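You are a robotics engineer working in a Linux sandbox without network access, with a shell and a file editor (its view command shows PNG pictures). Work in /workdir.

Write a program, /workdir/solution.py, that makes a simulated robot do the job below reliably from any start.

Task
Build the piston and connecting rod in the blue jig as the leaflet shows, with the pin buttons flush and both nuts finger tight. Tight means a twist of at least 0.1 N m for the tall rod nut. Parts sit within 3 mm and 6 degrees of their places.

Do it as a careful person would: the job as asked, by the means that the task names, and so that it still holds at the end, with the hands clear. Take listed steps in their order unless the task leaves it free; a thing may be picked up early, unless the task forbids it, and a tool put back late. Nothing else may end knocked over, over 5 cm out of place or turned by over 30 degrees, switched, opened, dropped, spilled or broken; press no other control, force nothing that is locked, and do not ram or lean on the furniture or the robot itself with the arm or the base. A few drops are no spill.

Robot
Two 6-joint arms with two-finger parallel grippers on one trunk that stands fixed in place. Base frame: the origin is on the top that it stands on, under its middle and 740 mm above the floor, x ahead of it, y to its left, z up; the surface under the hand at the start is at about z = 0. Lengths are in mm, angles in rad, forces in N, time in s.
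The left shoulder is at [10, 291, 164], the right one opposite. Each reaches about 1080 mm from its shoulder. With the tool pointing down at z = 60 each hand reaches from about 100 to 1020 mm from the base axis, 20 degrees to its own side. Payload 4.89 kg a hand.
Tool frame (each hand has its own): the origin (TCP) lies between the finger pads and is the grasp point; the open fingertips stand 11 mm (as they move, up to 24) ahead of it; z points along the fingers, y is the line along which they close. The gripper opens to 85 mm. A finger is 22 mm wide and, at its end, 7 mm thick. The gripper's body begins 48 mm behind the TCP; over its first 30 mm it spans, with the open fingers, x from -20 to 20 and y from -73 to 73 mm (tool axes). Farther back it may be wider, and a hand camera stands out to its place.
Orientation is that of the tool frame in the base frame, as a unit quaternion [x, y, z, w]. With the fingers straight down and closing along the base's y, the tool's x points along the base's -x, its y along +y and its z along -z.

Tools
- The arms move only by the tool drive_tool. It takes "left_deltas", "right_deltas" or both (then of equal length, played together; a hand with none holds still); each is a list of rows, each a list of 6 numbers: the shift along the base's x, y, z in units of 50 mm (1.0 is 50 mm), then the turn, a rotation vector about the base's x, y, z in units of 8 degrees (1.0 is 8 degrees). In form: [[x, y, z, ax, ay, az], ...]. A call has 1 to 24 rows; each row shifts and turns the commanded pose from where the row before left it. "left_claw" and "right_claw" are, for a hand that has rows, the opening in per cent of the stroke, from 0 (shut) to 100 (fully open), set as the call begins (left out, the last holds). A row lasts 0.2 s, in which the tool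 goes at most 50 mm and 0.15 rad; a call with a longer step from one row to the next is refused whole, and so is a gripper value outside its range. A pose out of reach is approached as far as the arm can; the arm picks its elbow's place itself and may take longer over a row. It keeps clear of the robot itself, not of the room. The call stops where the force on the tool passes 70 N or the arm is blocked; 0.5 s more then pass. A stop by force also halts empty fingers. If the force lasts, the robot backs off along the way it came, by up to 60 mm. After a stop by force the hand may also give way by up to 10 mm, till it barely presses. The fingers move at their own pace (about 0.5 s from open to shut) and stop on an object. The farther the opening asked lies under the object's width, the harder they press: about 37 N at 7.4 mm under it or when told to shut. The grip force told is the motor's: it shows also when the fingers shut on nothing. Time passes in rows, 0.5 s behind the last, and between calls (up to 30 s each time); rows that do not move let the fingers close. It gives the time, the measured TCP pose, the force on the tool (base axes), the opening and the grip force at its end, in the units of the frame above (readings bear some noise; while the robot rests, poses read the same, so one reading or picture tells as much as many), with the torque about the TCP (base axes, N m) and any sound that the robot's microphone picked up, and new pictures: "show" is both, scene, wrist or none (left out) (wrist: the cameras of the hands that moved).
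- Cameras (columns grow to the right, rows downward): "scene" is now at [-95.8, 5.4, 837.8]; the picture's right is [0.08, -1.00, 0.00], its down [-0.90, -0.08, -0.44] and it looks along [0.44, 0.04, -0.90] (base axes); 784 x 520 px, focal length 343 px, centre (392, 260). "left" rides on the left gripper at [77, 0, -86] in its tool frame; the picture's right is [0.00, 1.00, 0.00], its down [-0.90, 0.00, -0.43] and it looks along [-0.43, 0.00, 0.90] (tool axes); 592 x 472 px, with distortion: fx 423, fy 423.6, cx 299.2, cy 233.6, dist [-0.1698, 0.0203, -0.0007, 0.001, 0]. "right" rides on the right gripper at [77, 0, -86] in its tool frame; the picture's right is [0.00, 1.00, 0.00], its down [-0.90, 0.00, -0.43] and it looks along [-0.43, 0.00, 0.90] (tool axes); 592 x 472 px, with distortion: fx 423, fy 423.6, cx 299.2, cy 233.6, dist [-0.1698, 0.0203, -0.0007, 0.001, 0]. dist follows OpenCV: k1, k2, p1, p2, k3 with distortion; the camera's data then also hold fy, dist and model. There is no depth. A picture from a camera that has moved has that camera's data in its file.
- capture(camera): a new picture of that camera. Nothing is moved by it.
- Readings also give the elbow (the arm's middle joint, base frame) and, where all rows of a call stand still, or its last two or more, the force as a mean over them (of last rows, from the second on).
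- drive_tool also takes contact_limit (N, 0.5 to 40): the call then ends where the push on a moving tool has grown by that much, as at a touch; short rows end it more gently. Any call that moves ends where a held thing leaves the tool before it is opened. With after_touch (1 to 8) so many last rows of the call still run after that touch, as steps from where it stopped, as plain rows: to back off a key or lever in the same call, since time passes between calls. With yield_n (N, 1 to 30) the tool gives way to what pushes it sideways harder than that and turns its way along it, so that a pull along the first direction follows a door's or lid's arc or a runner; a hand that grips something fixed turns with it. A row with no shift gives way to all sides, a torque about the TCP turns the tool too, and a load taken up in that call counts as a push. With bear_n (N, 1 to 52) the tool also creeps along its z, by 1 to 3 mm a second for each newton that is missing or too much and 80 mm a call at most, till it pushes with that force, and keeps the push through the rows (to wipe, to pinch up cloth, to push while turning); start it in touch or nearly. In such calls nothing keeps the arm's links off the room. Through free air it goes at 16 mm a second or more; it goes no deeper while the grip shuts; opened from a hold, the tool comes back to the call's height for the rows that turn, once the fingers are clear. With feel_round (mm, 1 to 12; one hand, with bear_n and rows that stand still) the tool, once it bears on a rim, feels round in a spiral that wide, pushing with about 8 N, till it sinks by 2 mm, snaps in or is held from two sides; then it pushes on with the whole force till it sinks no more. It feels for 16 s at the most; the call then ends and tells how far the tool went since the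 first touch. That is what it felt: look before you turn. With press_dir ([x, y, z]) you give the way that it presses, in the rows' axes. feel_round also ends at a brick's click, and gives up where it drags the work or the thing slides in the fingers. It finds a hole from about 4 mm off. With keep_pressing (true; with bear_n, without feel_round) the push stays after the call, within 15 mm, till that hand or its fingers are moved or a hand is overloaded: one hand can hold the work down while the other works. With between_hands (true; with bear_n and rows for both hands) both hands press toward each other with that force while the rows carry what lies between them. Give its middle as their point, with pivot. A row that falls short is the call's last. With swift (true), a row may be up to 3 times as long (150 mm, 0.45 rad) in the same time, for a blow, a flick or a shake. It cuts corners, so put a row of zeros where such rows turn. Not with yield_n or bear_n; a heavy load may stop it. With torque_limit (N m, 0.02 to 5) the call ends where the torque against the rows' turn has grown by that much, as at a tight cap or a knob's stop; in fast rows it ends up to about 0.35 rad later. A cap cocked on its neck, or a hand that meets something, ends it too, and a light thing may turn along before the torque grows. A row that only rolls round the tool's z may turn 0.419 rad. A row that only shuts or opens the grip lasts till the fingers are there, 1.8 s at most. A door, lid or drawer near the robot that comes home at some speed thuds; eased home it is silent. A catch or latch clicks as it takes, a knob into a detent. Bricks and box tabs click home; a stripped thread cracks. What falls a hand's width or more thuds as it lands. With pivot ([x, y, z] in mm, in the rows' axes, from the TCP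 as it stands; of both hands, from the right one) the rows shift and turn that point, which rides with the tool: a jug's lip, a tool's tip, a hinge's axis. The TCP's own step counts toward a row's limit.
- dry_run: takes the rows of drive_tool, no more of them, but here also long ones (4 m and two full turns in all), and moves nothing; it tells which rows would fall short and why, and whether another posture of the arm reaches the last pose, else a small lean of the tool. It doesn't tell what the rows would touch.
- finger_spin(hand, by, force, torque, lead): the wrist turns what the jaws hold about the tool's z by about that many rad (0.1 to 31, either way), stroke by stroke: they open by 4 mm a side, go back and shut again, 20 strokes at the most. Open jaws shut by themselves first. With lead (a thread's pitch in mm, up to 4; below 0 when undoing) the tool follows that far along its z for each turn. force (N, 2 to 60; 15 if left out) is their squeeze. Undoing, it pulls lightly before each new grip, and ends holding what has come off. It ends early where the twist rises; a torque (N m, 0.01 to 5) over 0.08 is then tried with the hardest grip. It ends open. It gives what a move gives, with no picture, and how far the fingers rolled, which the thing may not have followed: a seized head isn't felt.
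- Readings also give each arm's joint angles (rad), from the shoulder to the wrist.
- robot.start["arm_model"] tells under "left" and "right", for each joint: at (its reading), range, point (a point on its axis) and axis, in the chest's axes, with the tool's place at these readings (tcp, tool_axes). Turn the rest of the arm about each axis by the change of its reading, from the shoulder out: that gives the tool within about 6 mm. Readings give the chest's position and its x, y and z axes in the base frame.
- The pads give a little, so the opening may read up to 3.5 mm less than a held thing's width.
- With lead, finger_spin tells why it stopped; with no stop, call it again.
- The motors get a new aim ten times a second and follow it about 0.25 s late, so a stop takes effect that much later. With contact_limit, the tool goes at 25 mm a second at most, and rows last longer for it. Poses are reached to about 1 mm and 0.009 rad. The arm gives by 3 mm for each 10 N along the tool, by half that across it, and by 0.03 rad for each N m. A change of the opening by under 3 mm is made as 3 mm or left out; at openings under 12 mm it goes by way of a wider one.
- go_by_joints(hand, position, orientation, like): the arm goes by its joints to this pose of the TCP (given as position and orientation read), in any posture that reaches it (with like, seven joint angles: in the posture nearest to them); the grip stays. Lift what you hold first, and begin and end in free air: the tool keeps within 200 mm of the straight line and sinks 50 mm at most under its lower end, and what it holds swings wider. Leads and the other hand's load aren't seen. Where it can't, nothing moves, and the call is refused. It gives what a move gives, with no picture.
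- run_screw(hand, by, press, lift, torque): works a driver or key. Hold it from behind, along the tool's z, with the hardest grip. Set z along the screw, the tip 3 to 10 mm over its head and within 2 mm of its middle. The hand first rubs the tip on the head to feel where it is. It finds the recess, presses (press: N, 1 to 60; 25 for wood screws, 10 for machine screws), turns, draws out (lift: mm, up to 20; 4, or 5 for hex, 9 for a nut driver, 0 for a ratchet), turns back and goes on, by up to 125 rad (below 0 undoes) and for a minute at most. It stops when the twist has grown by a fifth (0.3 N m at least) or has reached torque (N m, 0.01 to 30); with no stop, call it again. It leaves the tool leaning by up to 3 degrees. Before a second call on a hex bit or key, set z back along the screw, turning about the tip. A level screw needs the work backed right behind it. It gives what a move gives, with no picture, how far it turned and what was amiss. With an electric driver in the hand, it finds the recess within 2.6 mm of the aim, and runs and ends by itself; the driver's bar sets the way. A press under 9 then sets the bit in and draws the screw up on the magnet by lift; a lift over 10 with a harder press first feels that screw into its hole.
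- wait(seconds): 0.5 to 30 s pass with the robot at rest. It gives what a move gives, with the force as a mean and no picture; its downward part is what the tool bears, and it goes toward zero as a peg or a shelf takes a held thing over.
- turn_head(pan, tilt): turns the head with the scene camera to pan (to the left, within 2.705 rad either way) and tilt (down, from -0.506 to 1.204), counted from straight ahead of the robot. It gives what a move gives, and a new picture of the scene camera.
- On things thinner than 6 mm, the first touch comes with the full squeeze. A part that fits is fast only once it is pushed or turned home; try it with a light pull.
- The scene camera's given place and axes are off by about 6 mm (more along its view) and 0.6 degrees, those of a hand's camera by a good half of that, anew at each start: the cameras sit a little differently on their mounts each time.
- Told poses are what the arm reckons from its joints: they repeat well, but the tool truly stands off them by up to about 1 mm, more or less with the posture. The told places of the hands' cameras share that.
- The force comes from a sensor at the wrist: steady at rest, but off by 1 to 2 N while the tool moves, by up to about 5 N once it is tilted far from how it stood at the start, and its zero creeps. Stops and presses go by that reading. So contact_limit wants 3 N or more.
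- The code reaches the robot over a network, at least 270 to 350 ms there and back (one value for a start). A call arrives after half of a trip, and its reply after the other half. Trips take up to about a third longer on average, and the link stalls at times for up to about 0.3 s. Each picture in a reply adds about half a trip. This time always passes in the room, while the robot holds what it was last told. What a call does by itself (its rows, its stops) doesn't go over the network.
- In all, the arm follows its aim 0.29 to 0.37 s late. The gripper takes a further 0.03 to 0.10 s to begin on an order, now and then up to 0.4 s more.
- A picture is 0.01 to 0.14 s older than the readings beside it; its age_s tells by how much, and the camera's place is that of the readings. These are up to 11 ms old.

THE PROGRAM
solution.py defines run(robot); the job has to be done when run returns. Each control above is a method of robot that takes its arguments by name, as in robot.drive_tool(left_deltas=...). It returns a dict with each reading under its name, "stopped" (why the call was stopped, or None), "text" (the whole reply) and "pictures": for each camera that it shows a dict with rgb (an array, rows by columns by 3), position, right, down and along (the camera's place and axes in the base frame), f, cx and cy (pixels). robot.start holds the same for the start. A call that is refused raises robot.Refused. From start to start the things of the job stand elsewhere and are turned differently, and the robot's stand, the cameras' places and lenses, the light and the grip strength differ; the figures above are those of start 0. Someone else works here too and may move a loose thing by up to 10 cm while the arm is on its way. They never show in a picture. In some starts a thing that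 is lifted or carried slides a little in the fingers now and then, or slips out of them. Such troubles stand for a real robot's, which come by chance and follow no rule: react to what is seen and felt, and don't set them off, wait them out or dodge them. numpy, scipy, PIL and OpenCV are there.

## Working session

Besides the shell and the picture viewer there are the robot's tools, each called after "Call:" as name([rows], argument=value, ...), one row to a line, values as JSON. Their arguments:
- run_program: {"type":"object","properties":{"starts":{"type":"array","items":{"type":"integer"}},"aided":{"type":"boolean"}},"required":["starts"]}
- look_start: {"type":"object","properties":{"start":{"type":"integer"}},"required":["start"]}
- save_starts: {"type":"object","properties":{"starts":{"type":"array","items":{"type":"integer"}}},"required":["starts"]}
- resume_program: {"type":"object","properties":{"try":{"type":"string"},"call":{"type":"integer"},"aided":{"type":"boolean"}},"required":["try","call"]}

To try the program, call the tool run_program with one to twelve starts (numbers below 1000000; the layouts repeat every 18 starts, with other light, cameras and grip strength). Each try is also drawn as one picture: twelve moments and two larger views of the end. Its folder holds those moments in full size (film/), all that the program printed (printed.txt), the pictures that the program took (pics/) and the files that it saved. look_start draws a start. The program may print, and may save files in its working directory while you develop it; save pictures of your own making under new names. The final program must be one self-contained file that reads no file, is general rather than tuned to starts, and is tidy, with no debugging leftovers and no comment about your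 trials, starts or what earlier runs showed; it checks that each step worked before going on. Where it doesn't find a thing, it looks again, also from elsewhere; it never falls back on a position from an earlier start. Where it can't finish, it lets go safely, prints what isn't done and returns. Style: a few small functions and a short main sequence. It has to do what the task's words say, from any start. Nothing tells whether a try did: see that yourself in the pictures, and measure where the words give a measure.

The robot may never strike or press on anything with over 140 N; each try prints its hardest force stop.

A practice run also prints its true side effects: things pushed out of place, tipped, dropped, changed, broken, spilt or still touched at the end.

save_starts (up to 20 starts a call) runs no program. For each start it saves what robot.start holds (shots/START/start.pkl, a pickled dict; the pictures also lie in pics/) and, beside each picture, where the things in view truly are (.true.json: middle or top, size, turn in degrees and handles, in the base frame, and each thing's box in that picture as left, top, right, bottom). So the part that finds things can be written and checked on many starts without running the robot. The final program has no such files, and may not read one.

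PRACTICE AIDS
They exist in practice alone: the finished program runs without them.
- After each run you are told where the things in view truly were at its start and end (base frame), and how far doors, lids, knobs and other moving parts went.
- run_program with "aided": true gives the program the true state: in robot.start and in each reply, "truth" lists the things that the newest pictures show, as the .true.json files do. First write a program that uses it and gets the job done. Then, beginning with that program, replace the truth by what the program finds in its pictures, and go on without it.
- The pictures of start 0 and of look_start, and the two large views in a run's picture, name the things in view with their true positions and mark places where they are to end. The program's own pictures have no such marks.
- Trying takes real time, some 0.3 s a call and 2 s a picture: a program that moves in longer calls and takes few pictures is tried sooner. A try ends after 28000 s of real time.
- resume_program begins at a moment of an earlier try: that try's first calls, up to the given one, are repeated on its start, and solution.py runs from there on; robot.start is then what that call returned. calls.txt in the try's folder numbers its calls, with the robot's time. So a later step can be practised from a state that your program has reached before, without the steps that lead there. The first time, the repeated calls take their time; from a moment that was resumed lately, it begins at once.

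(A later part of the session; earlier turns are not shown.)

```bash
cd /workdir; cat src/70_job.py src/90_main.py src/dev.py
```

```text
# ---------------------------------------------------------------- taking and putting

OUT, FAR_SIDE = np.array([0.0, -1, 0]), turn("z", 180)
NUT_DROP, THREAD_PITCH = 5.9, 1.25

# Where each part is let go, in the jig's frame, and the way from there to where it sets out.
SEATS = {
    "piston": (shift(z=JIG_FLOOR), 122 * UP),
    "rod": (shift(z=SPLIT_LEVEL), 107 * UP),
    "pin": (shift(0, -21, PIN_LEVEL), 42 * OUT),
    "first button": (shift(0, -32.5, PIN_LEVEL + 0.8), 26 * OUT),
    "second button": (FAR_SIDE @ shift(0, -32.5, PIN_LEVEL + 0.8), -26 * OUT),
    "lower shell": (shift(z=SPLIT_LEVEL), 70 * UP),
    "gauge": (shift(z=SPLIT_LEVEL), 62 * UP),
    "upper shell": (shift(z=SPLIT_LEVEL) @ turn("y", 180), 46 * UP),
    "cap": (shift(z=SPLIT_LEVEL), 46 * UP),
    "first nut": (shift(STUD_X, 0, SPLIT_LEVEL + STUD_TOP - NUT_DROP) @ turn("z", 30), 19 * UP),
    "second nut": (shift(-STUD_X, 0, SPLIT_LEVEL + STUD_TOP - NUT_DROP) @ turn("z", 30), 19 * UP),
}
IN_THE_BORE = ("pin", "first button", "second button")
# How much farther along that way a part sits than where it is let go, at the least and at the most.
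FARTHER = {"pin": (0, 26), "button": (6, 7), "nut": (0, 8)}
PECKS = [(0, 0)] + arc(1.5, 90, 390, 6) + arc(3, 90, 360, 4)


def goal_of(cell, name):
    jig, (seat, way) = cell.things["jig"], SEATS[name]
    return Goal(jig @ seat, jig[:3, :3] @ way, ["piston"] if name in IN_THE_BORE else ["jig"] + cell.built, 0)


def sits_at(name, pose, goal):
    kind, way, limits = kind_of(name), unit(goal.way), (4, 12) if name in IN_THE_BORE else (2.5, 5)
    seat = frame(way * -np.clip((goal.pose - pose)[:3, 3] @ way, *FARTHER.get(kind, (0, 0)))) @ goal.pose
    for same in SYMMETRIES[kind]:
        step = step_between(np.eye(4), inv(seat @ same) @ pose)
        if kind in ROUND_ABOUT:
            step[3 + ROUND_ABOUT[kind]] = 0
        if norm(step[:3]) < limits[0] and norm(step[3:]) < limits[1]:
            return True
    return False


def confirm(cell, name, view):
    """Fits a part anew in a close view, by way of its holder if it is in one. Raises a setback if it is gone."""
    for thing in ([KEPT[name][0]] if name in cell.kept else []) + [name]:
        shape, pose = cell.shape(thing), cell.things[thing]
        cover = cell.solid(without=[thing] + cell.parts_in(thing))
        spread = (0.7, 0.7, 0.2, 0.01, 0.01, 1.5) if thing in cell.kept else (3, 3, 0.3, 0.01, 0.01, 6)
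        pose, quality = refit(shape, pose, [view], spread, cover, level_pivot(shape, pose), LEVEL, 5)
        note("confirm", thing, inv(cell.things[thing]) @ pose, quality)  # dev
        if quality < 0.33:
            cell.forget(thing)
            raise Setback(f"the {thing} is not where it was")
        cell.place(thing, pose)


def take(cell, name, goals, arms):
    """Picks a part up so that it can go to one of the goals. Gives the arm, or None if there is no such grasp."""
    for arm, grasp, goal in islice(plans(cell, name, goals, arms), 30):
        tool, end = cell.things[name] @ grasp.pose, goal.pose @ grasp.pose
        then = [tool, raised(tool, 280), frame(goal.way) @ end, end]
        if travel(cell, arm, tool @ shift(z=-HOVER), grasp.opening, then):
            break
    else:
        return None
    note("take", name, arm.side, grasp.pose, grasp.opening, grasp.cost, tilts([cell.things[name], goal.pose], [grasp], 180).ravel())  # dev
    arm.exit = arm.aim
    confirm(cell, name, cell.look(arm))
    part, tool = cell.things[name], cell.things[name] @ grasp.pose
    cell.forget(name)
    arm.settle(tool @ shift(z=-HOVER))
    if not arm.glide([tool], 5, contact_limit=9):
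        arm.settle(tool)
    if apart(arm.pose, tool)[0] > 2.5:
        raise Setback(f"the fingers are held up on their way to the {name}")
    arm.set_jaws(0)
    if abs(arm.width - grasp.width) > 2.4:
        arm.set_jaws(grasp.opening)
        raise Setback(f"the fingers missed the {name}")
    arm.holds, arm.grip, arm.exit = name, grasp.pose, None
    stuck_in = kind_of(name) == "button" and part[2, 3] > 30
    way_out = frame(part[:3, :3] @ OUT * 18) @ tool if stuck_in else shift(z=15) @ tool
    arm.move([way_out], 4, contact_limit=20)
    return arm


def check_hold(cell, arm):
    """Raises a setback if the part has left the fingers."""
    if arm.holds is not None and arm.width < 5:
        name, arm.holds = arm.holds, None
        cell.last_seen[name] = arm.pose @ inv(arm.grip)
        raise Setback(f"the {name} slipped out of the fingers")


def grip_seen(cell, arm, view):
    """The grip on the held part as the hand's own camera shows it, for the part may have slid.

    The picture tells little along the line of sight, so there the slide is taken to be downward."""
    shape, held, pivot = shape_of(arm.holds), view.tool @ inv(arm.grip), arm.grip @ shift(z=18)
    here, lower = (refit(shape, shift(z=-drop) @ held, [view], (1.5, 0.2, 1.5, 0.7, 3, 0.7), cell.solid(), pivot,
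                         view.tool[:3, [0, 2]].T, 6) for drop in (0, 10))
    pose, quality = lower if lower[1] > here[1] + 0.07 else here
    was, now = apply(held, middle(shape)), apply(pose, middle(shape))
    sight, weights = unit(now - view.eye), np.array([4, 4, 0.04])
    depth = (was - now) * weights @ sight / (sight * weights @ sight + (arm.width / 60) ** 4)
    note("in hand", arm.holds, step_between(held @ pivot, pose @ pivot), "->", now + depth * sight - was, quality)  # dev
    return inv(frame(depth * sight) @ pose) @ view.tool if quality > 0.25 else arm.grip


def sighted(cell, view, guides, held=Shape()):
    """The shift from where the guides are known to be to where this view has them."""
    if not guides:
        return np.eye(4)
    error, quality = refit(cell.solid(guides), np.eye(4), [view], (1.5, 1.5, 0.3, 0.01, 0.01, 2.5),
                           cell.solid(without=guides) + held, frame(cell.things[guides[0]][:3, 3]), LEVEL, 3)
    note("sighted", guides[0], inv(cell.things[guides[0]]) @ error @ cell.things[guides[0]], quality)  # dev
    return error if quality > 0.25 else np.eye(4)


def inspect(cell, arm, name, goal):
    """Notes where a part that was just let go is seen, or that it is not seen near its goal."""
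    view, shape = cell.look(arm), shape_of(name)
    cell.forget(name)
    view.pose = inv(sighted(cell, view, goal.guides, shape.at(goal.pose))) @ view.pose
    pose, quality = fit(shape, goal.pose, [view], (1, 1, 1, 2, 2, 2), cell.solid(), pivot=frame(middle(shape)))
    note("inspect", name, inv(goal.pose) @ pose, quality)  # dev
    cell.last_seen[name] = goal.pose
    if quality > 0.3:
        cell.place(name, pose)


def feed(arm, end, way):
    """Feeds the held part against `way` till it stops, trying a little to each side where that is short of the end."""
    side = unit(np.cross(way, (0.01, 0.02, 1)))
    for aside in np.array(PECKS) @ (side, np.cross(side, way)):
        start = frame(aside + way * ((arm.aim - end)[:3, 3] @ way)) @ end
        arm.glide([start, frame(aside - 8 * way) @ end], 2 + 2 * way[2], contact_limit=7)
        note("feed", arm.holds, aside, (arm.pose - end)[:3, 3] @ way, arm.reading[arm.side + "_force"])  # dev
        if (arm.pose - end)[:3, 3] @ way < 2 or arm.width < 5:
            return True
        arm.glide([frame(3 * way) @ arm.aim])
    return False


def insert(cell, arm, goal):
    """Lines the held part up by sight and brings it to its goal."""
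    for _ in range(2):
        check_hold(cell, arm)
        view = cell.look(arm)
        arm.grip = grip_seen(cell, arm, view)
        if putting_cost(cell.room(arm, None), goal, arm.grip, arm.width, -1.5) == np.inf:
            raise Setback(f"the {arm.holds} has slid too far in the fingers")
        end = sighted(cell, view, goal.guides, shape_of(arm.holds).at(view.tool @ inv(arm.grip))) @ goal.pose @ arm.grip
        end = disturbed(cell, end, unit(goal.way), goal)  # dev
        arm.exit = frame(goal.way) @ end
        arm.settle(arm.exit)
        if not goal.guides:
            arm.glide([shift(z=-10) @ end], 4, contact_limit=7)
        if not goal.guides or feed(arm, end, unit(goal.way)):
            return check_hold(cell, arm)
        arm.back_off()
    raise Setback(f"the {arm.holds} does not go in")


def put(cell, arm, goals):
    """Brings the held part to one of the goals and lets it go. Tells whether any was within reach."""
    for goal in islice(placings(cell, arm, goals), 10):
        end = goal.pose @ arm.grip
        if travel(cell, arm, frame(goal.way) @ end, then=[end]):
            break
    else:
        return False
    insert(cell, arm, goal)
    name, arm.holds, arm.exit = arm.holds, None, arm.aim @ shift(z=-HOVER)
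    cell.last_seen[name] = goal.pose
    arm.set_jaws(arm.width + SPARE)
    arm.back_off()
    if goal.guides == ["piston"]:
        cell.place(name, frame(-6 * unit(goal.way)) @ goal.pose)
    else:
        inspect(cell, arm, name, goal)
    return True


def know(cell, name):
    """Finds a part again if its place is not known."""
    if name not in cell.things and name in cell.kept:
        find(cell, KEPT[name][0], [])
    elif name not in cell.things:
        haunts = [cell.last_seen[name]]
        if name in KEPT and KEPT[name][0] in cell.things:
            haunts.append(cell.things[KEPT[name][0]] @ KEPT[name][1])
        find(cell, name, [], haunts)


def lost(cell, name):
    """Notes that a part is not where it was built in, and gives the setback for that."""
    cell.built.remove(name)
    cell.forget(name)
    return Setback(f"the {name} is not in its place")


def is_seated(cell, name):
    if name in cell.things and name not in cell.built and sits_at(name, cell.things[name], goal_of(cell, name)):
        cell.place(name, goal_of(cell, name).pose)
        cell.built.append(name)
    return name in cell.built


def fetch(cell, name, arms, prepare):
    """Picks a part up for its seat if one of the arms can, else in order to set it down where it can be taken better."""
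    goal, arm = goal_of(cell, name), None
    if any(plans(cell, name, [goal], arms)):
        prepare()
        arm = take(cell, name, [goal], arms)
    if arm is None:
        recover(cell)
        arm = take(cell, name, spare_goals(cell, name, goal), cell.arms)
    if arm is None:
        cell.forget(name)
        raise Setback(f"the {name} cannot be taken")
    return arm


def install(cell, name, arms=None, prepare=lambda: None):
    """Brings a part to its seat, or else to where it can be taken better. Tells whether it is seated."""
    goal, arms = goal_of(cell, name), arms or cell.arms
    arm = next((arm for arm in cell.arms if arm.holds == name), None)
    if arm is None:
        know(cell, name)
        if is_seated(cell, name):
            return True
        arm = fetch(cell, name, arms, prepare)
    if arm in arms and any(placings(cell, arm, [goal])):
        prepare()
    if not (arm in arms and put(cell, arm, [goal]) or put(cell, arm, spare_goals(cell, name, goal))):
        raise Setback(f"there is nowhere to put the {name}")
    return is_seated(cell, name)


# ---------------------------------------------------------------- pin and buttons

FLUSH, BUTTONS = 26.5, {-1: "first button", 1: "second button"}


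def arm_beside(cell, side):
    """The arm on the jig's near side (-1), where the pin board is, or on its far side (1)."""
    return cell.arms[int(cell.things["jig"][1, 1] * side < 0)]


def mouth(cell, side):
    """The pose of a button that sits flush on this side."""
    return cell.things["jig"] @ turn("z", 90 + 90 * side) @ shift(0, -FLUSH, PIN_LEVEL)


def pushing_poses(opening, offsets, sink):
    """Yields a cost and the tool's pose at the bore's mouth, with the corners of the tips about `sink` inside."""
    for tilt, lean, flip, offset in product((15, 22, 30, 45), (0, -25, 25), (0, 180), offsets):
        corner = turn("y", lean) @ turn("x", 2 * tilt) @ shift(z=-sink) @ turn("x", -tilt) @ shift(offset, 0, -1)
        tool = corner @ turn("z", 90) @ DOWN @ shift(11, 0, -tip_reach(opening)) @ turn("z", flip)
        yield abs(tilt - 30) + abs(lean) + flip / 4, tool


def press(cell, side):
    """Pushes home what is in the bore on one side. The hand stays there.

    Over a button both fingertips come to rest on the rim; the bare pin is reached with the corner of one."""
    def tool(style, gap):
        return mouth(cell, side) @ shift(y=-gap) @ style

    def tightness(style):
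        return 4 * room.crowding([tool(style, gap) for gap in (34, 15, -2)], opening, 1)

    arm, button = arm_beside(cell, side), BUTTONS[side]
    if arm.busy:
        return
    room = cell.room(arm, without=IN_THE_BORE + ("piston",))
    opening, offsets, sink = (6, (0,), 0) if button in cell.built else (22, (-14.7, 14.7), 5.5)
    for _, style in cheapest(pushing_poses(opening, offsets, sink), tightness):
        if travel(cell, arm, tool(style, 34), opening, [tool(style, 0)]):
            break
    else:
        raise Setback(f"the {arm.side} hand cannot reach the bore")
    arm.exit, arm.busy = tool(style, 34), True
    arm.settle(arm.exit)
    arm.glide([tool(style, -3)], 2, contact_limit=7)
    proud = (inv(mouth(cell, side)) @ (tool(style, 0) - arm.pose))[1, 3]
    note("press", side, sink, style, proud, arm.reading[arm.side + "_force"], arm.reading["stopped"] is not None)  # dev
    if proud > 3.5:
        raise lost(cell, button) if button in cell.built else Setback("the pin stands out of the bore")


def fit_pin(cell):
    if not install(cell, "pin"):
        return False
    press(cell, -1)
    cell.place("pin", cell.things["jig"] @ shift(z=PIN_LEVEL))
    arm_beside(cell, -1).back_off()
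    return True


def button_seen(cell, side):
    """Whether a hand that has just pressed sees brass in the bore, from where it is or else from beside the jig."""
    arm, face = arm_beside(cell, side), mouth(cell, side)
    arm.set_jaws(40)
    return shows_brass(cell.look(arm), face) or any(
        shows_brass(view, face) for view in look_at(cell, face[:3, 3], 200, heading(face[:, 1]), 35))


def fit_button(cell, side):
    """The pin slides freely, so one hand holds against it while the other fits the button."""
    if not install(cell, BUTTONS[side], [arm_beside(cell, side)], lambda: press(cell, -side)):
        return False
    press(cell, -side)
    press(cell, side)
    for arm in cell.arms:
        arm.back_off()
    for side, name in BUTTONS.items():
        if name in cell.built:
            cell.place(name, mouth(cell, side))
            if not button_seen(cell, side):
                raise lost(cell, name)
    return True


def fit_buttons(cell):
    """Fits the buttons that are missing; if none is, it presses both flush again."""
    missing = [side for side, name in BUTTONS.items() if name not in cell.built]
    return all(fit_button(cell, side) for side in missing or [1])


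# ---------------------------------------------------------------- nuts

NUT_SEAT, TIP_LEVEL, NUT_OPENING, STROKE, TWIST = 171.7, 181.6, 17, 240, 0.17


def over(stud, yaw, level=TIP_LEVEL):
    """The tool's pose over a stud, with the fingertips at this level."""
    return frame((*stud[:2, 3], level), stud[:3, :3]) @ turn("z", yaw) @ DOWN @ shift(z=-tip_reach(13))


def roll(arm, stud, opening, start, end, levels):
    """Sets the jaws and rolls the hand about the stud, with the tips at one level before, two on the way, one after."""
    way = np.linspace((start, levels[1]), (end, levels[2]), 2 + int(abs(end - start) / 22))
    steps = [(start, levels[0])] * 2 + list(way) + [(end, levels[3])]
    return arm.drive([over(stud, *step) for step in steps], opening, **({} if opening else {"torque_limit": 0.3}))


def nut_height(cell, name, view, stud):
    """How far a nut stands over its seat."""
    seat = frame((*stud[:2, 3], NUT_SEAT))
    pose, quality = max((fit(SHAPES["nut"], seat @ shift(z=z) @ turn("z", yaw), [view], (0.3, 0.3, 1.5, 0.3, 0.3, 8),
                             cell.solid(without=[name])) for z, yaw in product((0, 2.5, 5, 7.5), (0, 20, 40))),
                        key=lambda result: result[1])
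    note("nut height", inv(seat) @ pose, quality)  # dev
    if quality < 0.3:
        raise lost(cell, name)
    cell.place(name, pose)
    return pose[2, 3] - NUT_SEAT


def hand_over(cell, name, stud):
    """Brings a hand over a nut so that it can roll through a whole stroke. Gives the arm and its yaw."""
    def unease(arm, yaw):
        middle_roll = abs(posture_of(arm.side, over(stud, yaw - STROKE / 2))[5])
        sweep = [over(stud, yaw - angle, 200) for angle in range(0, STROKE + 1, 40)]
        return middle_roll + rooms[arm].crowding(sweep, 25, -50) if middle_roll < 50 else np.inf

    rooms = {arm: cell.room(arm, without=[name]) for arm in cell.arms}
    starts = ((3 * effort(arm, stud[:3, 3]), arm, yaw) for arm in cell.arms for yaw in range(30, 360, 60))
    for _, arm, yaw in cheapest(starts, unease):
        if travel(cell, arm, over(stud, yaw, 222), 24, [over(stud, yaw - angle) for angle in (0, 120, 240)]):
            return arm, yaw
    raise Setback(f"no hand can turn the {name}")


def tighten(cell, name):
    """Runs a nut down in long strokes, then twists it tight in short ones, which keep the fingers off the cap."""
    goal = goal_of(cell, name)
    arm, yaw = hand_over(cell, name, goal.pose @ turn("z", -30))
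    view, guides = cell.look(arm), [part for part in goal.guides if part != name]
    stud = sighted(cell, view, guides, cell.solid([name])) @ goal.pose @ turn("z", -30)
    lead = THREAD_PITCH * STROKE / 360
    strokes = int((nut_height(cell, name, view, stud) - 0.4) / lead)
    low, top, high = TIP_LEVEL, TIP_LEVEL + lead, TIP_LEVEL + 6
    arm.exit = over(stud, yaw, 222)
    arm.settle(arm.exit)
    arm.set_jaws(NUT_OPENING + 1)
    arm.move([over(stud, yaw, top)], 5, contact_limit=9)
    for _ in range(strokes):
        if (roll(arm, stud, 0, yaw, yaw - STROKE, (top, top, low, low))
                or roll(arm, stud, NUT_OPENING, yaw - STROKE, yaw, (low, high, high, top))):
            raise Setback(f"the {name} binds")
    start = yaw - (yaw - 30) % 180
    roll(arm, stud, NUT_OPENING, yaw, start, (high, high, high, low))
    for _ in range(12):
        arm.reading = cell.robot.finger_spin(hand=arm.side, by=np.pi / 3, force=20, torque=TWIST, lead=THREAD_PITCH)
        arm.aim, arm.opening, tight = arm.pose, arm.width, "rose to the torque" in (arm.reading["stopped"] or "")
        note("spin", inv(stud) @ arm.pose @ DOWN, arm.reading["text"].split("head pan")[-1][20:].replace("\n", "; "))  # dev
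        arm.move([over(stud, start)])
        if tight:
            break
    arm.back_off()
    view = cell.look(arm)
    return nut_height(cell, name, view, sighted(cell, view, guides, cell.solid([name])) @ goal.pose) < 1.3 and tight


def fit_nut(cell, name):
    return install(cell, name) and tighten(cell, name)


# ---------------------------------------------------------------- the job

def recover(cell):
    for arm in cell.arms:
        with suppress(Setback):
            check_hold(cell, arm)
        if arm.holds is None and arm.opening == 0:
            arm.set_jaws(arm.width + 4)
        arm.back_off()


def persist(cell, step, *parts):
    """Repeats a step until it tells that it is done."""
    trouble = "it would not come right"
    for _ in range(12):
        try:
            if step(cell, *parts):
                return
        except (Setback, cell.robot.Refused) as setback:
            trouble = setback
            note("SETBACK", setback)  # dev
            recover(cell)
    raise Unfinished(trouble)


def clear_hands(cell):
    """Sets down what is still held and parks both arms."""
    for arm in cell.arms:
        if arm.holds is not None and not put(cell, arm, spare_goals(cell, arm.holds, goal_of(cell, arm.holds))):
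            return False
    for arm in sorted(cell.arms, key=lambda arm: -arm.aim[2, 3]):
        park(cell, arm)
    return True


def run(robot):
    cell = Cell(robot)
    steps = [("finding the things", survey), ("piston", install, "piston"), ("rod", install, "rod"),
             ("pin", fit_pin), ("pin buttons", fit_buttons),
             *((part, install, part) for part in ("lower shell", "gauge", "upper shell", "cap")),
             *((nut, fit_nut, nut) for nut in ("first nut", "second nut")),
             ("pressing the buttons flush again", fit_buttons)]
    steps = resumed(cell, steps)  # dev
    try:
        while steps:
            checkpoint(cell, steps)  # dev
            persist(cell, *steps[0][1:])
            steps.pop(0)
    except Unfinished as reason:
        print(f"Stopped, as {reason}. Not done: {', '.join(step[0] for step in steps)}.")
        note("UNFINISHED", reason)  # dev
        recover(cell)
    try:
        persist(cell, clear_hands)
    except Unfinished:
        print("The hands could not be taken clear.")


import resource, pickle, os, time, traceback
LOG = []
STATE = dict(t=0, calls=0, pics=0, robot=None)
def fmt(a):
    if isinstance(a, np.ndarray) and a.shape == (4, 4):
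        return "[%.1f %.1f %.1f | %.1f %.1f %.1f]" % tuple(step_between(np.eye(4), a))
    if isinstance(a, (np.ndarray, list, tuple)) and len(a) and not isinstance(a[0], str):
        return "(" + " ".join("%.2f" % x if abs(x) < 1 else "%.1f" % x for x in np.ravel(a)) + ")"
    if isinstance(a, (float, np.floating)):
        return "%.2f" % a
    return str(a)[:300]
def note(*args):
    with open("log.txt", "a") as f:
        f.write("%6.1f " % STATE["t"] + " ".join(fmt(a) for a in args) + "\n")
def watch(arm, poses, limits):
    r = arm.reading; STATE["t"] = r["t"]
    with open("moves.txt", "a") as f:
        f.write("%6.1f %s n%d %s miss %s F %s w %.1f %s %s\n" % (r["t"], arm.side, len(poses), fmt(arm.pose), fmt(step_between(poses[-1], arm.pose)), fmt(r[arm.side + "_force"]), arm.width, limits or "", r["stopped"] or ""))
    if r["stopped"] and not limits:
        note("STOP", arm.side, arm.pose, r["stopped"])
    extra = [k for k in r if "sound" in k or "heard" in k or "micro" in k]
    if extra:
        note("SOUND", [str(r[k]) for k in extra])
TRUE_NAME = dict(piston="new piston", rod="connecting rod", pin="gudgeon pin", button="pin button", shell="bearing shell", gauge="crankpin gauge", cap="rod cap", nut="tall rod nut")
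DISTURB = dict(size=0.0, done=set())
def disturbed(cell, end, way, goal):
    name = [a.holds for a in cell.arms if a.holds][0]
    seed = int(abs(cell.robot.start["left_position"][0] * 10))
    if not goal.guides or name in DISTURB["done"] or not DISTURB["size"] or seed % 3:
        return end
    DISTURB["done"].add(name)
    v = np.random.default_rng(seed + len(DISTURB["done"])).normal(size=3)
    v = unit(v - way * (v @ way)) * DISTURB["size"]
    note("disturbed", v)
    return frame(v) @ end
def keep(view, arm, cell, reply):
    STATE["pics"] += 1
    truth, extra = reply.get("truth") or [], []
    if arm.holds:
        at = apply(view.tool @ inv(arm.grip), middle(shape_of(arm.holds)))
        same = [t for t in truth if t["name"] == TRUE_NAME[kind_of(arm.holds)] and "centre" in t]
        if same:
            t = min(same, key=lambda t: norm(t["centre"] - at))
            extra = ["TRUE-belief", t["centre"] - at, "tilt", t["tilt"], "yaw", t["yaw"]]
    elif "pin" in cell.built and 38 < arm.width < 42:
        J = inv(cell.things["jig"])
        extra = ["%s %.0f t%d" % (t["name"][-6:], apply(J, t["centre"])[1], t["tilt"]) for t in truth if t["name"] in ("new piston", "gudgeon pin", "pin button") and "centre" in t]
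    note("pic", STATE["pics"], arm.side, *extra)
    os.makedirs("views", exist_ok=True)
    meta = {k: v for k, v in view.__dict__.items() if k not in ("image", "field", "blind")}
    pickle.dump(dict(meta=meta, truth=truth, things=dict(cell.things), holds=arm.holds, grip=arm.grip, side=arm.side, kept=list(cell.kept), built=list(cell.built),
                     poses={a.side: a.pose for a in cell.arms}), open("views/%03d.pkl" % STATE["pics"], "wb"))
def checkpoint(cell, steps):
    note("=====", steps[0][0], "cpu", time.process_time(), "MB", resource.getrusage(resource.RUSAGE_SELF).ru_maxrss // 1024, time.strftime("%H:%M"))
    state = dict(left=len(steps), t=STATE["t"], things=cell.things, last_seen=cell.last_seen, kept=cell.kept, built=cell.built,
                 arms=[{k: v for k, v in arm.__dict__.items() if k not in ("robot", "reading")} for arm in cell.arms])
    pickle.dump(state, open("state%02d.pkl" % len(steps), "wb"))
RESUME = None
def resumed(cell, steps):
    if RESUME is None:
        return steps
    state = pickle.loads(RESUME)
    cell.things, cell.last_seen, cell.kept, cell.built = state["things"], state["last_seen"], state["kept"], state["built"]
    reading = cell.robot.wait(seconds=0.5)
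    for arm, saved in zip(cell.arms, state["arms"]):
        arm.__dict__.update(saved); arm.reading = reading
    return steps[-state["left"]:]
```

```bash
cd /workdir; ls runs | tail -20; grep -h "=====" runs/022_start20/log.txt runs/022_start23/log.txt | cut -c1-100; grep -h "feed.*button" runs/022_start*/log.txt | cut -c1-120 | head -30; cat work/t_cal.py; free -m
```

```text
018_start4
019_start1
019_start12
019_start15
020_start19
020_start20
020_start23
020_start25
020_start26
020_start30
021_start26
022_start19
022_start20
022_start23
022_start25
022_start30
022_start4
023_start30
024_start30
025_start30
   0.0 ===== finding the things cpu 0.89 MB 89 20:50
 130.2 ===== piston cpu 91.31 MB 397 20:56
 205.0 ===== rod cpu 97.68 MB 397 20:57
 266.0 ===== pin cpu 103.25 MB 397 20:58
 333.0 ===== pin buttons cpu 108.53 MB 397 20:59
 489.7 ===== lower shell cpu 125.05 MB 397 21:03
 565.2 ===== gauge cpu 147.32 MB 446 21:05
 607.6 ===== upper shell cpu 153.94 MB 446 21:06
 669.8 ===== cap cpu 169.24 MB 446 21:07
 722.1 ===== first nut cpu 178.98 MB 446 21:08
 885.6 ===== second nut cpu 199.90 MB 525 21:12
1061.8 ===== pressing the buttons flush again cpu 226.43 MB 551 21:16
   0.0 ===== finding the things cpu 0.97 MB 89 20:51
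 105.1 ===== piston cpu 83.13 MB 395 20:56
 180.6 ===== rod cpu 94.35 MB 395 20:57
 219.9 ===== pin cpu 99.67 MB 395 20:58
 298.3 ===== pin buttons cpu 109.97 MB 395 20:59
 565.1 ===== lower shell cpu 139.21 MB 395 21:05
 616.8 ===== gauge cpu 152.79 MB 427 21:07
 657.3 ===== upper shell cpu 159.88 MB 444 21:07
 705.9 ===== cap cpu 174.00 MB 444 21:08
 837.0 ===== first nut cpu 201.81 MB 516 21:11
 992.2 ===== second nut cpu 219.11 MB 516 21:15
1155.5 ===== pressing the buttons flush again cpu 235.98 MB 518 21:19
 562.8 feed first button (0.00 0.00 0.00) -2.64 (0.40 -2.5 -0.40)
 635.9 feed second button (0.00 0.00 0.00) -2.88 (0.50 0.00 -1.8)
 747.0 feed second button (0.00 0.00 0.00) -2.58 (0.40 1.3 -0.80)
 387.2 feed first button (0.00 0.00 0.00) -1.18 (-0.70 -1.5 -1.1)
 461.3 feed second button (0.00 0.00 0.00) -2.55 (0.60 2.1 -0.10)
 348.8 feed first button (0.00 0.00 0.00) -1.19 (0.60 1.5 -0.50)
 470.3 feed first button (0.00 0.00 0.00) -1.87 (1.2 0.20 0.50)
 540.7 feed second button (0.00 0.00 0.00) -2.76 (-0.10 -2.0 0.50)
 359.7 feed first button (0.00 0.00 0.00) -1.14 (1.8 0.80 1.0)
 455.8 feed second button (0.00 0.00 0.00) -0.73 (-0.60 -1.2 -0.30)
 558.7 feed second button (0.00 0.00 0.00) -2.46 (-0.90 -1.0 0.70)
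 370.2 feed first button (0.00 0.00 0.00) -0.17 (0.40 3.0 0.40)
 486.4 feed first button (0.00 0.00 0.00) 2.15 (-3.2 2.7 -0.10)
 489.7 feed first button (0.02 0.00 1.5) 0.85 (-3.6 3.8 -0.30)
import sys,re,numpy as np
sys.path.insert(0,'/workdir/work'); from dv import *
np.set_printoptions(precision=2,suppress=True,linewidth=200)
for run in sys.argv[1:]:
    lines=open(f'/workdir/runs/{run}/log.txt').read().split('\n'); last=0; jig=None
    pics=[]
    for l in lines:
        w=l.split()
        if len(w)>2 and w[1]=='pic': pics.append(int(w[2]))
        if len(w)>2 and w[1]=='set':
            vs=[get(run,n) for n in pics[-4:]]; jig=vs[0][1]['things']['jig']; views=[v for v,d in vs]
            out=[]
            for start in (jig,S.shift(z=-jig[2,3])@jig):
                mount,seen=S.calibrate(views,start)
                out.append('%s mount %s q %.2f'%(S.fmt(seen)[:20],S.fmt(mount),S.fit(S.SHAPES['jig'],seen,views,[0.01]*6,reaches=(2,))[1]))
                if abs(jig[2,3])<0.1: break
            print(run[-7:],w[3],'z0 %.1f'%jig[2,3],' || '.join(out),flush=True)
               total        used        free      shared  buff/cache   available
Mem:            3984         325        3525          13         360        3659
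Swap:              0           0           0
```

```bash
cd /workdir; cat work/fake.py; cat work/t_state.py; grep -h "spin" runs/022_start20/log.txt | cut -c1-330 | head -5;  grep -h "spin" runs/022_start19/log.txt | cut -c1-330 | sed -n '1,4p'
```

```text
"""kinematic dry run of the planner: fake.py layouts..."""
import sys,pickle,time,os,numpy as np
sys.path.insert(0,'/workdir'); import solution as S
from numpy.linalg import inv
from scipy.spatial.transform import Rotation
class Fake:
    class Refused(Exception): pass
    def __init__(s):
        s.pose={k:S.pose_of(k,(-30,330,600,0,0,0)) for k in S.SIDES}; s.w={k:85 for k in S.SIDES}; s.t=0; s.start=s.read(); s.next_width=0
    def read(s,stopped=None):
        r=dict(t=s.t,stopped=stopped,text='')
        for k in S.SIDES: r.update({k+'_position':s.pose[k][:3,3].copy(),k+'_orientation':Rotation.from_matrix(s.pose[k][:3,:3]).as_quat(),k+'_width':s.w[k],k+'_force':[0,0,0]})
        return r
    def drive_tool(s,**a):
        for k in S.SIDES:
            rows=a.get(k+'_deltas',[]); assert len(rows)<=24
            for row in rows:
                st=np.array(row)*S.ROW_UNITS
                assert np.linalg.norm(st[:3])<=50.01 and (np.linalg.norm(st[3:])<8.6 or np.linalg.norm(st[3:5])<0.5 and abs(st[5])<24),st
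                s.pose[k]=S.stepped(s.pose[k],st); s.t+=0.2
            if k+'_claw' in a: s.w[k]=a[k+'_claw']*.85 or s.next_width
        s.t+=1; return s.read()
    def dry_run(s,**a): return {'every row is in reach':1}
    def finger_spin(s,**a): return s.read('rose to the torque')
LOG=[]
S.note=lambda *a: LOG.append(a); S.watch=S.checkpoint=lambda *a:None
for i in map(int,sys.argv[1:]):
    robot=Fake(); things=pickle.load(open(f'/workdir/work/things{i}.pkl','rb')); LOG.clear()
    if (inv(things['jig'])@things['pin board'])[1,3]>0: things['jig']=things['jig']@S.turn('z',180)
    def survey(cell):
        for n,p in things.items(): cell.place(n,p)
        return True
    S.survey=survey
    class V: tool=np.eye(4)
    S.Cell.look=lambda s,arm: V
    def confirm(cell,name,view): robot.next_width=[l for l in LOG if l[0]=='take'][-1][-2].width if 0 else S._w
    S.confirm=confirm
    old=getattr(S,'_plans',None) or S.plans; S._plans=old
    def plans(*a):
        for p in old(*a): S._w=p[1].width; yield p
    S.plans=plans
    S.grip_seen=lambda cell,arm,view: arm.grip
    S.sighted=lambda *a: np.eye(4)
    S.inspect=lambda cell,arm,name,goal: cell.place(name,goal.pose)
    S.shows_brass=lambda *a: True
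    h=[0]
    def nut_height(*a): h[0]+=1; return 7.5*(h[0]%2)
    S.nut_height=nut_height
    S.find=lambda cell,name,*a: cell.place(name,cell.last_seen[name])
    t=time.process_time(); S.run(robot)
    out=[]
    for l in LOG:
        if l[0]=='take':
            kind=S.kind_of(l[1]); out.append('%s:%s c%d t%s'%(l[1].replace('first ','1').replace('second ','2')[:6],l[2][0],l[5],'/'.join('%.0f'%x for x in l[6])))
        if l[0] in('SETBACK','UNFINISHED'): out.append(str(l[1]))
    print(i,'cpu %.0f sim %.0f'%(time.process_time()-t,robot.t),' '.join(out),flush=True)
import sys,pickle,time,numpy as np
args=sys.argv[1:]; sys.argv=sys.argv[:1]
sys.path.insert(0,'/workdir/work'); import t_plan; from t_plan import S,fake,explain
def load(path):
    st=pickle.load(open(path,'rb')); cell=S.Cell(fake.Fake())
    cell.things,cell.last_seen,cell.kept,cell.built=st['things'],st['last_seen'],st['kept'],st['built']
    return cell
if __name__=='__main__':
    cell=load(args[0]); name=args[1]
    J=np.linalg.inv(cell.things['jig'])
    for n,p in cell.things.items(): print(n,S.fmt(J@p),end='; ')
    print()
    for goals in ([S.goal_of(cell,name)],S.spare_goals(cell,name,S.goal_of(cell,name))):
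        p=next(S.plans(cell,name,goals,cell.arms),None); print('plan',p and (p[0].side,S.fmt(p[1].pose),p[1][1:],S.fmt(p[2].pose)))
        for arm in cell.arms: explain(cell,name,goals,arm,5)
 869.1 spin [0.5 -1.0 27.5 | -0.1 0.1 12.1] 5]; fingers rolled: 0.14; strokes: 2; stopped: the twist at the wrist rose to the torque asked for
1045.1 spin [0.1 -0.5 26.9 | 0.0 0.3 10.9] 5]; fingers rolled: 0.14; strokes: 2; stopped: the twist at the wrist rose to the torque asked for
1131.8 spin [0.1 -0.5 27.8 | -0.6 0.1 14.8] 9]; fingers rolled: 0.017; strokes: 2; stopped: the twist at the wrist rose to the torque asked for
1395.3 spin [-0.5 -0.2 27.4 | -0.3 -0.1 7.0] 9]; fingers rolled: 1.047; strokes: 2
1412.0 spin [0.8 0.1 27.7 | -0.3 -0.0 6.0] 9]; fingers rolled: 1.047; strokes: 2
1429.6 spin [0.1 -0.3 27.7 | -0.0 -0.1 6.4] 9]; fingers rolled: 1.047; strokes: 2
```

```bash
cd /workdir
cp -r src work/src_v5; (while true; do echo $(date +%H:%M) $(free -m | sed -n 2p); sleep 60; done > /tmp/mem.txt 2>&1 &)
```

```text
(no output)
```

Call:
run_program(starts=[39,40,42,43,45,47,48,50,51], aided=true)

```text
start 39: the program ran to its end; ended at 884 s after 456 calls; force stops 0; side effects: none; picture: runs/026_start39/film.png
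truly, at the start (base frame, mm): new piston middle [142.0, -119.0, 24.0], turned 124.0 degrees; connecting rod middle [263.0, 80.0, 80.0], turned -61.0 degrees; gudgeon pin middle [167.0, 249.0, 38.0], turned -72.0 degrees; bearing shell middle [347.0, -320.0, 32.0], turned -94.0 degrees; crankpin gauge middle [351.0, -260.0, 44.0], turned -94.0 degrees; bearing shell middle [344.0, -375.0, 24.0], turned -94.0 degrees; rod cap middle [418.0, -158.0, 18.0], turned 48.0 degrees; tall rod nut middle [417.0, -410.0, 8.0], turned -5.0 degrees; leaflet middle [648.0, -185.0, 133.0], turned -85.0 degrees; rod rack middle [263.0, 80.0, 51.0], turned -61.0 degrees; blue tappet holder middle [225.0, -832.0, 8.0], turned -90.0 degrees
truly, at the end (base frame, mm): new piston middle [272.0, -70.0, 60.0], turned 90.0 degrees; connecting rod middle [272.0, -70.0, 117.0], turned -90.0 degrees; gudgeon pin middle [272.0, -71.0, 63.0], turned 90.0 degrees; pin button middle [409.0, 30.0, 9.0], turned 77.0 degrees; bearing shell middle [347.0, -320.0, 32.0], turned -94.0 degrees; crankpin gauge middle [351.0, -260.0, 44.0], turned -94.0 degrees; bearing shell middle [344.0, -375.0, 24.0], turned -94.0 degrees; rod cap middle [418.0, -158.0, 18.0], turned 48.0 degrees; tall rod nut middle [417.0, -410.0, 8.0], turned -5.0 degrees; tall rod nut middle [183.0, -392.0, 8.0], turned 73.0 degrees
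Stopped, as the fingers missed the first button. Not done: pin buttons, lower shell, gauge, upper shell, cap, first nut, second nut, pressing the buttons flush again.

start 40: the program ran to its end; ended at 1397 s after 650 calls; force stops 0; side effects: none; picture: runs/026_start40/film.png
truly, at the start (base frame, mm): new piston middle [383.0, -116.0, 24.0], turned -15.0 degrees; connecting rod middle [321.0, 81.0, 80.0], turned -118.0 degrees; gudgeon pin middle [253.0, 270.0, 38.0], turned -82.0 degrees; bearing shell middle [386.0, -299.0, 32.0], turned -76.0 degrees; crankpin gauge middle [372.0, -240.0, 44.0], turned -76.0 degrees; bearing shell middle [399.0, -352.0, 24.0], turned -76.0 degrees; rod cap middle [225.0, -123.0, 28.0], turned -124.0 degrees; tall rod nut middle [200.0, -199.0, 8.0], turned -103.0 degrees; tall rod nut middle [302.0, -123.0, 18.0], turned 97.0 degrees; leaflet middle [564.0, 27.0, 133.0], turned -90.0 degrees; rod rack middle [321.0, 81.0, 51.0], turned -118.0 degrees; bearing board middle [341.0, -304.0, 24.0], turned -76.0 degrees
truly, at the end (base frame, mm): new piston middle [274.0, -64.0, 65.0], turned -43.0 degrees; connecting rod middle [321.0, 81.0, 80.0], turned -118.0 degrees; gudgeon pin middle [253.0, 270.0, 38.0], turned -82.0 degrees; pin button middle [311.0, 270.0, 38.0], turned 98.0 degrees; bearing shell middle [386.0, -299.0, 32.0], turned -76.0 degrees; crankpin gauge middle [372.0, -240.0, 44.0], turned -76.0 degrees; bearing shell middle [399.0, -352.0, 24.0], turned -76.0 degrees; rod cap middle [225.0, -123.0, 28.0], turned -124.0 degrees; tall rod nut middle [200.0, -199.0, 8.0], turned -103.0 degrees; tall rod nut middle [302.0, -123.0, 18.0], turned 97.0 degrees
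Stopped, as the piston was not found. Not done: piston, rod, pin, pin buttons, lower shell, gauge, upper shell, cap, first nut, second nut, pressing the buttons flush again.

start 42: the program ran to its end; ended at 800 s after 421 calls; force stops 0; side effects: none; picture: runs/026_start42/film.png
truly, at the start (base frame, mm): new piston middle [153.0, -171.0, 24.0], turned -35.0 degrees; connecting rod middle [225.0, 116.0, 80.0], turned -68.0 degrees; gudgeon pin middle [149.0, 248.0, 38.0], turned -63.0 degrees; bearing shell middle [357.0, -289.0, 32.0], turned -88.0 degrees; crankpin gauge middle [355.0, -229.0, 44.0], turned -88.0 degrees; bearing shell middle [359.0, -344.0, 24.0], turned -88.0 degrees; rod cap middle [194.0, -267.0, 18.0], turned 43.0 degrees; tall rod nut middle [428.0, -286.0, 8.0], turned 157.0 degrees; tall rod nut middle [408.0, -87.0, 8.0], turned 41.0 degrees; leaflet middle [574.0, 52.0, 133.0], turned -99.0 degrees; bearing board middle [312.0, -286.0, 24.0], turned -88.0 degrees
truly, at the end (base frame, mm): new piston middle [272.0, -19.0, 60.0], turned -93.0 degrees; connecting rod middle [272.0, -20.0, 117.0], turned -90.0 degrees; pin button middle [392.0, 110.0, 9.0], turned -46.0 degrees; bearing shell middle [357.0, -289.0, 32.0], turned -88.0 degrees; crankpin gauge middle [355.0, -229.0, 44.0], turned -88.0 degrees; bearing shell middle [359.0, -344.0, 24.0], turned -88.0 degrees; rod cap middle [194.0, -267.0, 18.0], turned 43.0 degrees; tall rod nut middle [428.0, -286.0, 8.0], turned 157.0 degrees; tall rod nut middle [408.0, -87.0, 8.0], turned 41.0 degrees
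Stopped, as the first button is not in its place. Not done: pin buttons, lower shell, gauge, upper shell, cap, first nut, second nut, pressing the buttons flush again.

start 43: the program ran to its end; ended at 352 s after 177 calls; force stops 0; side effects: pr button0 is still touched; picture: runs/026_start43/film.png
truly, at the start (base frame, mm): new piston middle [406.0, -26.0, 24.0], turned -57.0 degrees; connecting rod middle [360.0, 136.0, 80.0], turned -69.0 degrees; gudgeon pin middle [197.0, 313.0, 38.0], turned -64.0 degrees; bearing shell middle [416.0, -270.0, 32.0], turned -93.0 degrees; crankpin gauge middle [420.0, -210.0, 44.0], turned -93.0 degrees; bearing shell middle [413.0, -324.0, 24.0], turned -93.0 degrees; rod cap middle [334.0, -132.0, 24.0], turned -153.0 degrees; tall rod nut middle [165.0, -33.0, 8.0], turned -109.0 degrees; leaflet middle [623.0, 23.0, 133.0], turned -97.0 degrees; rod rack middle [360.0, 136.0, 51.0], turned -69.0 degrees; bearing board middle [371.0, -262.0, 24.0], turned -93.0 degrees
truly, at the end (base frame, mm): new piston middle [272.0, -19.0, 60.0], turned -91.0 degrees; connecting rod middle [272.0, -20.0, 117.0], turned -90.0 degrees; pin button middle [411.0, -91.0, 36.0], turned 137.0 degrees; bearing shell middle [416.0, -270.0, 32.0], turned -93.0 degrees; crankpin gauge middle [420.0, -210.0, 44.0], turned -93.0 degrees; bearing shell middle [413.0, -324.0, 24.0], turned -93.0 degrees; rod cap middle [333.0, -132.0, 24.0], turned -152.0 degrees; tall rod nut middle [318.0, -48.0, 18.0], turned -35.0 degrees; tall rod nut middle [165.0, -33.0, 8.0], turned -109.0 degrees; pin board middle [393.0, -97.0, 24.0], turned -100.0 degrees; bearing board middle [371.0, -262.0, 24.0], turned -93.0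 degrees; rod rack middle [360.0, 131.0, 51.0], turned -73.0 degrees; leaflet middle [623.0, 23.0, 133.0], turned -97.0 degrees
Stopped, as there is nowhere to put the first button. Not done: pin buttons, lower shell, gauge, upper shell, cap, first nut, second nut, pressing the buttons flush again.
The hands could not be taken clear.

start 45: the program crashed; ended at 1907 s after 742 calls; force stops 0; side effects: none; picture: runs/026_start45/film.png
truly, at the start (base frame, mm): new piston middle [353.0, -77.0, 24.0], turned 132.0 degrees; connecting rod middle [381.0, 88.0, 80.0], turned -125.0 degrees; gudgeon pin middle [268.0, 299.0, 38.0], turned -67.0 degrees; bearing shell middle [349.0, -297.0, 32.0], turned -93.0 degrees; crankpin gauge middle [352.0, -237.0, 44.0], turned -93.0 degrees; bearing shell middle [346.0, -352.0, 24.0], turned -93.0 degrees; rod cap middle [402.0, -415.0, 18.0], turned -55.0 degrees; tall rod nut middle [198.0, -128.0, 8.0], turned 94.0 degrees; leaflet middle [615.0, 71.0, 133.0], turned -90.0 degrees; rod rack middle [381.0, 88.0, 51.0], turned -125.0 degrees
truly, at the end (base frame, mm): new piston middle [222.0, -19.0, 60.0], turned 90.0 degrees; connecting rod middle [222.0, -20.0, 117.0], turned -90.0 degrees; pin button middle [222.0, -38.0, 63.0], turned -1.0 degrees; crankpin gauge middle [222.0, -20.0, 150.0], turned -90.0 degrees; bearing shell middle [306.0, -325.0, 24.0], turned -103.0 degrees; rod cap middle [402.0, -415.0, 18.0], turned -55.0 degrees; tall rod nut middle [198.0, -128.0, 8.0], turned 94.0 degrees; tall rod nut middle [160.0, -321.0, 8.0], turned 121.0 degrees; bearing board middle [303.0, -290.0, 24.0], turned -93.0 degrees; rod rack middle [381.0, 89.0, 51.0], turned -125.0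 degrees
Traceback (most recent call last):
  File "solution.py", line 1839, in run
    persist(cell, *steps[0][1:])
    ~~~~~~~^^^^^^^^^^^^^^^^^^^^^
  File "solution.py", line 1809, in persist
    if step(cell, *parts):
       ~~~~^^^^^^^^^^^^^^
  File "solution.py", line 1603, in install
    know(cell, name)
    ~~~~^^^^^^^^^^^^
  File "solution.py", line 1565, in know
    find(cell, name, [], haunts)
    ~~~~^^^^^^^^^^^^^^^^^^^^^^^^
  File "solution.py", line 1153, in find
    pose, quality = look_closely(cell, name, pose, views, haunts)
                    ~~~~~~~~~~~~^^^^^^^^^^^^^^^^^^^^^^^^^^^^^^^^^
  File "solution.py", line 1132, in look_closely
    close = [view for yaw in (-60, 60) for view in look_at(cell, place, distance, yaw, 20)]
                                                   ~~~~~~~^^^^^^^^^^^^^^^^^^^^^^^^^^^^^^^^
  File "solution.py", line 1094, in look_at
    if travel(cell, arm, pose, WIDE_OPEN):
       ~~~~~~^^^^^^^^^^^^^^^^^^^^^^^^^^^^
  File "solution.py", line 1067, in travel
    follow(arm, route, opening)
    ~~~~~~^^^^^^^^^^^^^^^^^^^^^
  File "solution.py", line 1039, in follow
    arm.move(route[1:])
    ~~~~~~~~^^^^^^^^^^^
  File "solution.py", line 929, in move
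    stopped = self.glide(poses, pace, **limits)
  File "solution.py", line 922, in glide
    if self.drive(poses[:24], **limits):
       ~~~~~~~~~~^^^^^^^^^^^^^^^^^^^^^^
  File "solution.py", line 914, in drive
    watch(self, poses, limits)  # dev
    ~~~~~^^^^^^^^^^^^^^^^^^^^^
  File "solution.py", line 1877, in watch
    note("TIME CAP"); raise RuntimeError("time cap")
                      ^^^^^^^^^^^^^^^^^^^^^^^^^^^^^^
RuntimeError: time cap

start 47: the program ran to its end; ended at 1022 s after 415 calls; force stops 0; side effects: none; picture: runs/026_start47/film.png
truly, at the start (base frame, mm): new piston middle [81.0, -158.0, 24.0], turned 172.0 degrees; connecting rod middle [388.0, 71.0, 80.0], turned -99.0 degrees; gudgeon pin middle [171.0, 258.0, 38.0], turned -83.0 degrees; bearing shell middle [417.0, -295.0, 32.0], turned -85.0 degrees; crankpin gauge middle [412.0, -235.0, 44.0], turned -85.0 degrees; bearing shell middle [422.0, -349.0, 24.0], turned -85.0 degrees; rod cap middle [321.0, -46.0, 23.0], turned -50.0 degrees; tall rod nut middle [183.0, -126.0, 18.0], turned -142.0 degrees; tall rod nut middle [230.0, -141.0, 8.0], turned 8.0 degrees; leaflet middle [605.0, -89.0, 133.0], turned -92.0 degrees; rod rack middle [388.0, 71.0, 51.0], turned -99.0 degrees; bearing board middle [372.0, -294.0, 24.0], turned -85.0 degrees
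truly, at the end (base frame, mm): new piston middle [222.0, -70.0, 60.0], turned 90.0 degrees; connecting rod middle [222.0, -70.0, 117.0], turned -89.0 degrees; pin button middle [222.0, -52.0, 63.0], turned -179.0 degrees; crankpin gauge middle [222.0, -68.0, 150.0], turned -89.0 degrees; bearing shell middle [223.0, -69.0, 162.0], turned -89.0 degrees; rod cap middle [222.0, -69.0, 169.0], turned -89.0 degrees; tall rod nut middle [250.0, -70.0, 178.0], turned -152.0 degrees; tall rod nut middle [193.0, -70.0, 178.0], turned -77.0 degrees

start 48: the program ran to its end; ended at 811 s after 419 calls; force stops 0; side effects: none; picture: runs/026_start48/film.png
truly, at the start (base frame, mm): new piston middle [458.0, 214.0, 24.0], turned 92.0 degrees; connecting rod middle [294.0, 87.0, 80.0], turned -101.0 degrees; gudgeon pin middle [184.0, 248.0, 38.0], turned -90.0 degrees; bearing shell middle [286.0, -311.0, 32.0], turned -91.0 degrees; crankpin gauge middle [287.0, -251.0, 44.0], turned -91.0 degrees; bearing shell middle [285.0, -366.0, 24.0], turned -91.0 degrees; rod cap middle [312.0, -456.0, 18.0], turned -32.0 degrees; tall rod nut middle [139.0, -64.0, 7.0], turned 92.0 degrees; tall rod nut middle [327.0, -46.0, 8.0], turned -133.0 degrees; leaflet middle [550.0, -61.0, 133.0], turned -94.0 degrees; rod rack middle [294.0, 87.0, 51.0], turned -101.0 degrees
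truly, at the end (base frame, mm): new piston middle [222.0, -71.0, 60.0], turned 91.0 degrees; connecting rod middle [222.0, -70.0, 117.0], turned -90.0 degrees; pin button middle [148.0, 90.0, 9.0], turned 138.0 degrees; bearing shell middle [286.0, -311.0, 32.0], turned -91.0 degrees; crankpin gauge middle [287.0, -251.0, 44.0], turned -91.0 degrees; bearing shell middle [285.0, -366.0, 24.0], turned -91.0 degrees; rod cap middle [312.0, -456.0, 18.0], turned -32.0 degrees; tall rod nut middle [139.0, -64.0, 7.0], turned 92.0 degrees; tall rod nut middle [327.0, -46.0, 8.0], turned -133.0 degrees
Stopped, as the first button is not in its place. Not done: pin buttons, lower shell, gauge, upper shell, cap, first nut, second nut, pressing the buttons flush again.

start 50: the program ran to its end; ended at 1441 s after 627 calls; force stops 0; side effects: none; picture: runs/026_start50/film.png
truly, at the start (base frame, mm): new piston middle [435.0, -42.0, 24.0], turned 61.0 degrees; connecting rod middle [450.0, 190.0, 80.0], turned -83.0 degrees; gudgeon pin middle [208.0, 202.0, 38.0], turned -88.0 degrees; bearing shell middle [285.0, -212.0, 32.0], turned -67.0 degrees; crankpin gauge middle [262.0, -156.0, 44.0], turned -67.0 degrees; bearing shell middle [306.0, -262.0, 24.0], turned -67.0 degrees; rod cap middle [273.0, -357.0, 10.0], turned -46.0 degrees; tall rod nut middle [417.0, -192.0, 8.0], turned -168.0 degrees; leaflet middle [629.0, 39.0, 133.0], turned -87.0 degrees; rod rack middle [450.0, 190.0, 51.0], turned -83.0 degrees; bearing board middle [242.0, -224.0, 24.0], turned -67.0 degrees
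truly, at the end (base frame, mm): new piston middle [272.0, 30.0, 60.0], turned 90.0 degrees; connecting rod middle [272.0, 30.0, 117.0], turned -89.0 degrees; pin button middle [272.0, 48.0, 63.0], turned -1.0 degrees; bearing shell middle [273.0, 31.0, 162.0], turned -90.0 degrees; rod cap middle [272.0, 30.0, 169.0], turned 90.0 degrees; tall rod nut middle [300.0, 30.0, 178.0], turned 102.0 degrees; tall rod nut middle [243.0, 30.0, 178.0], turned 162.0 degrees
Stopped, as the first button was not found. Not done: pressing the buttons flush again.

start 51: the program ran to its end; ended at 1161 s after 520 calls; force stops 0; side effects: none; picture: runs/026_start51/film.png
truly, at the start (base frame, mm): new piston middle [397.0, 239.0, 24.0], turned -176.0 degrees; connecting rod middle [307.0, 136.0, 80.0], turned -104.0 degrees; gudgeon pin middle [255.0, 293.0, 38.0], turned -64.0 degrees; bearing shell middle [315.0, -261.0, 32.0], turned -76.0 degrees; crankpin gauge middle [300.0, -203.0, 44.0], turned -76.0 degrees; bearing shell middle [329.0, -314.0, 24.0], turned -76.0 degrees; rod cap middle [453.0, -276.0, 18.0], turned 152.0 degrees; tall rod nut middle [295.0, 24.0, 18.0], turned -170.0 degrees; tall rod nut middle [185.0, 21.0, 7.0], turned -85.0 degrees; leaflet middle [586.0, 50.0, 133.0], turned -87.0 degrees; rod rack middle [307.0, 136.0, 51.0], turned -104.0 degrees; bearing board middle [270.0, -267.0, 24.0], turned -76.0 degrees; pin board middle [280.0, 305.0, 24.0], turned -64.0 degrees
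truly, at the end (base frame, mm): new piston middle [272.0, -20.0, 60.0], turned -90.0 degrees; connecting rod middle [272.0, -20.0, 117.0], turned -90.0 degrees; pin button middle [272.0, -2.0, 63.0], turned -180.0 degrees; rod cap middle [271.0, -20.0, 169.0], turned 90.0 degrees; tall rod nut middle [243.0, -20.0, 178.0], turned -91.0 degrees; tall rod nut middle [300.0, -20.0, 178.0], turned -76.0 degrees
```

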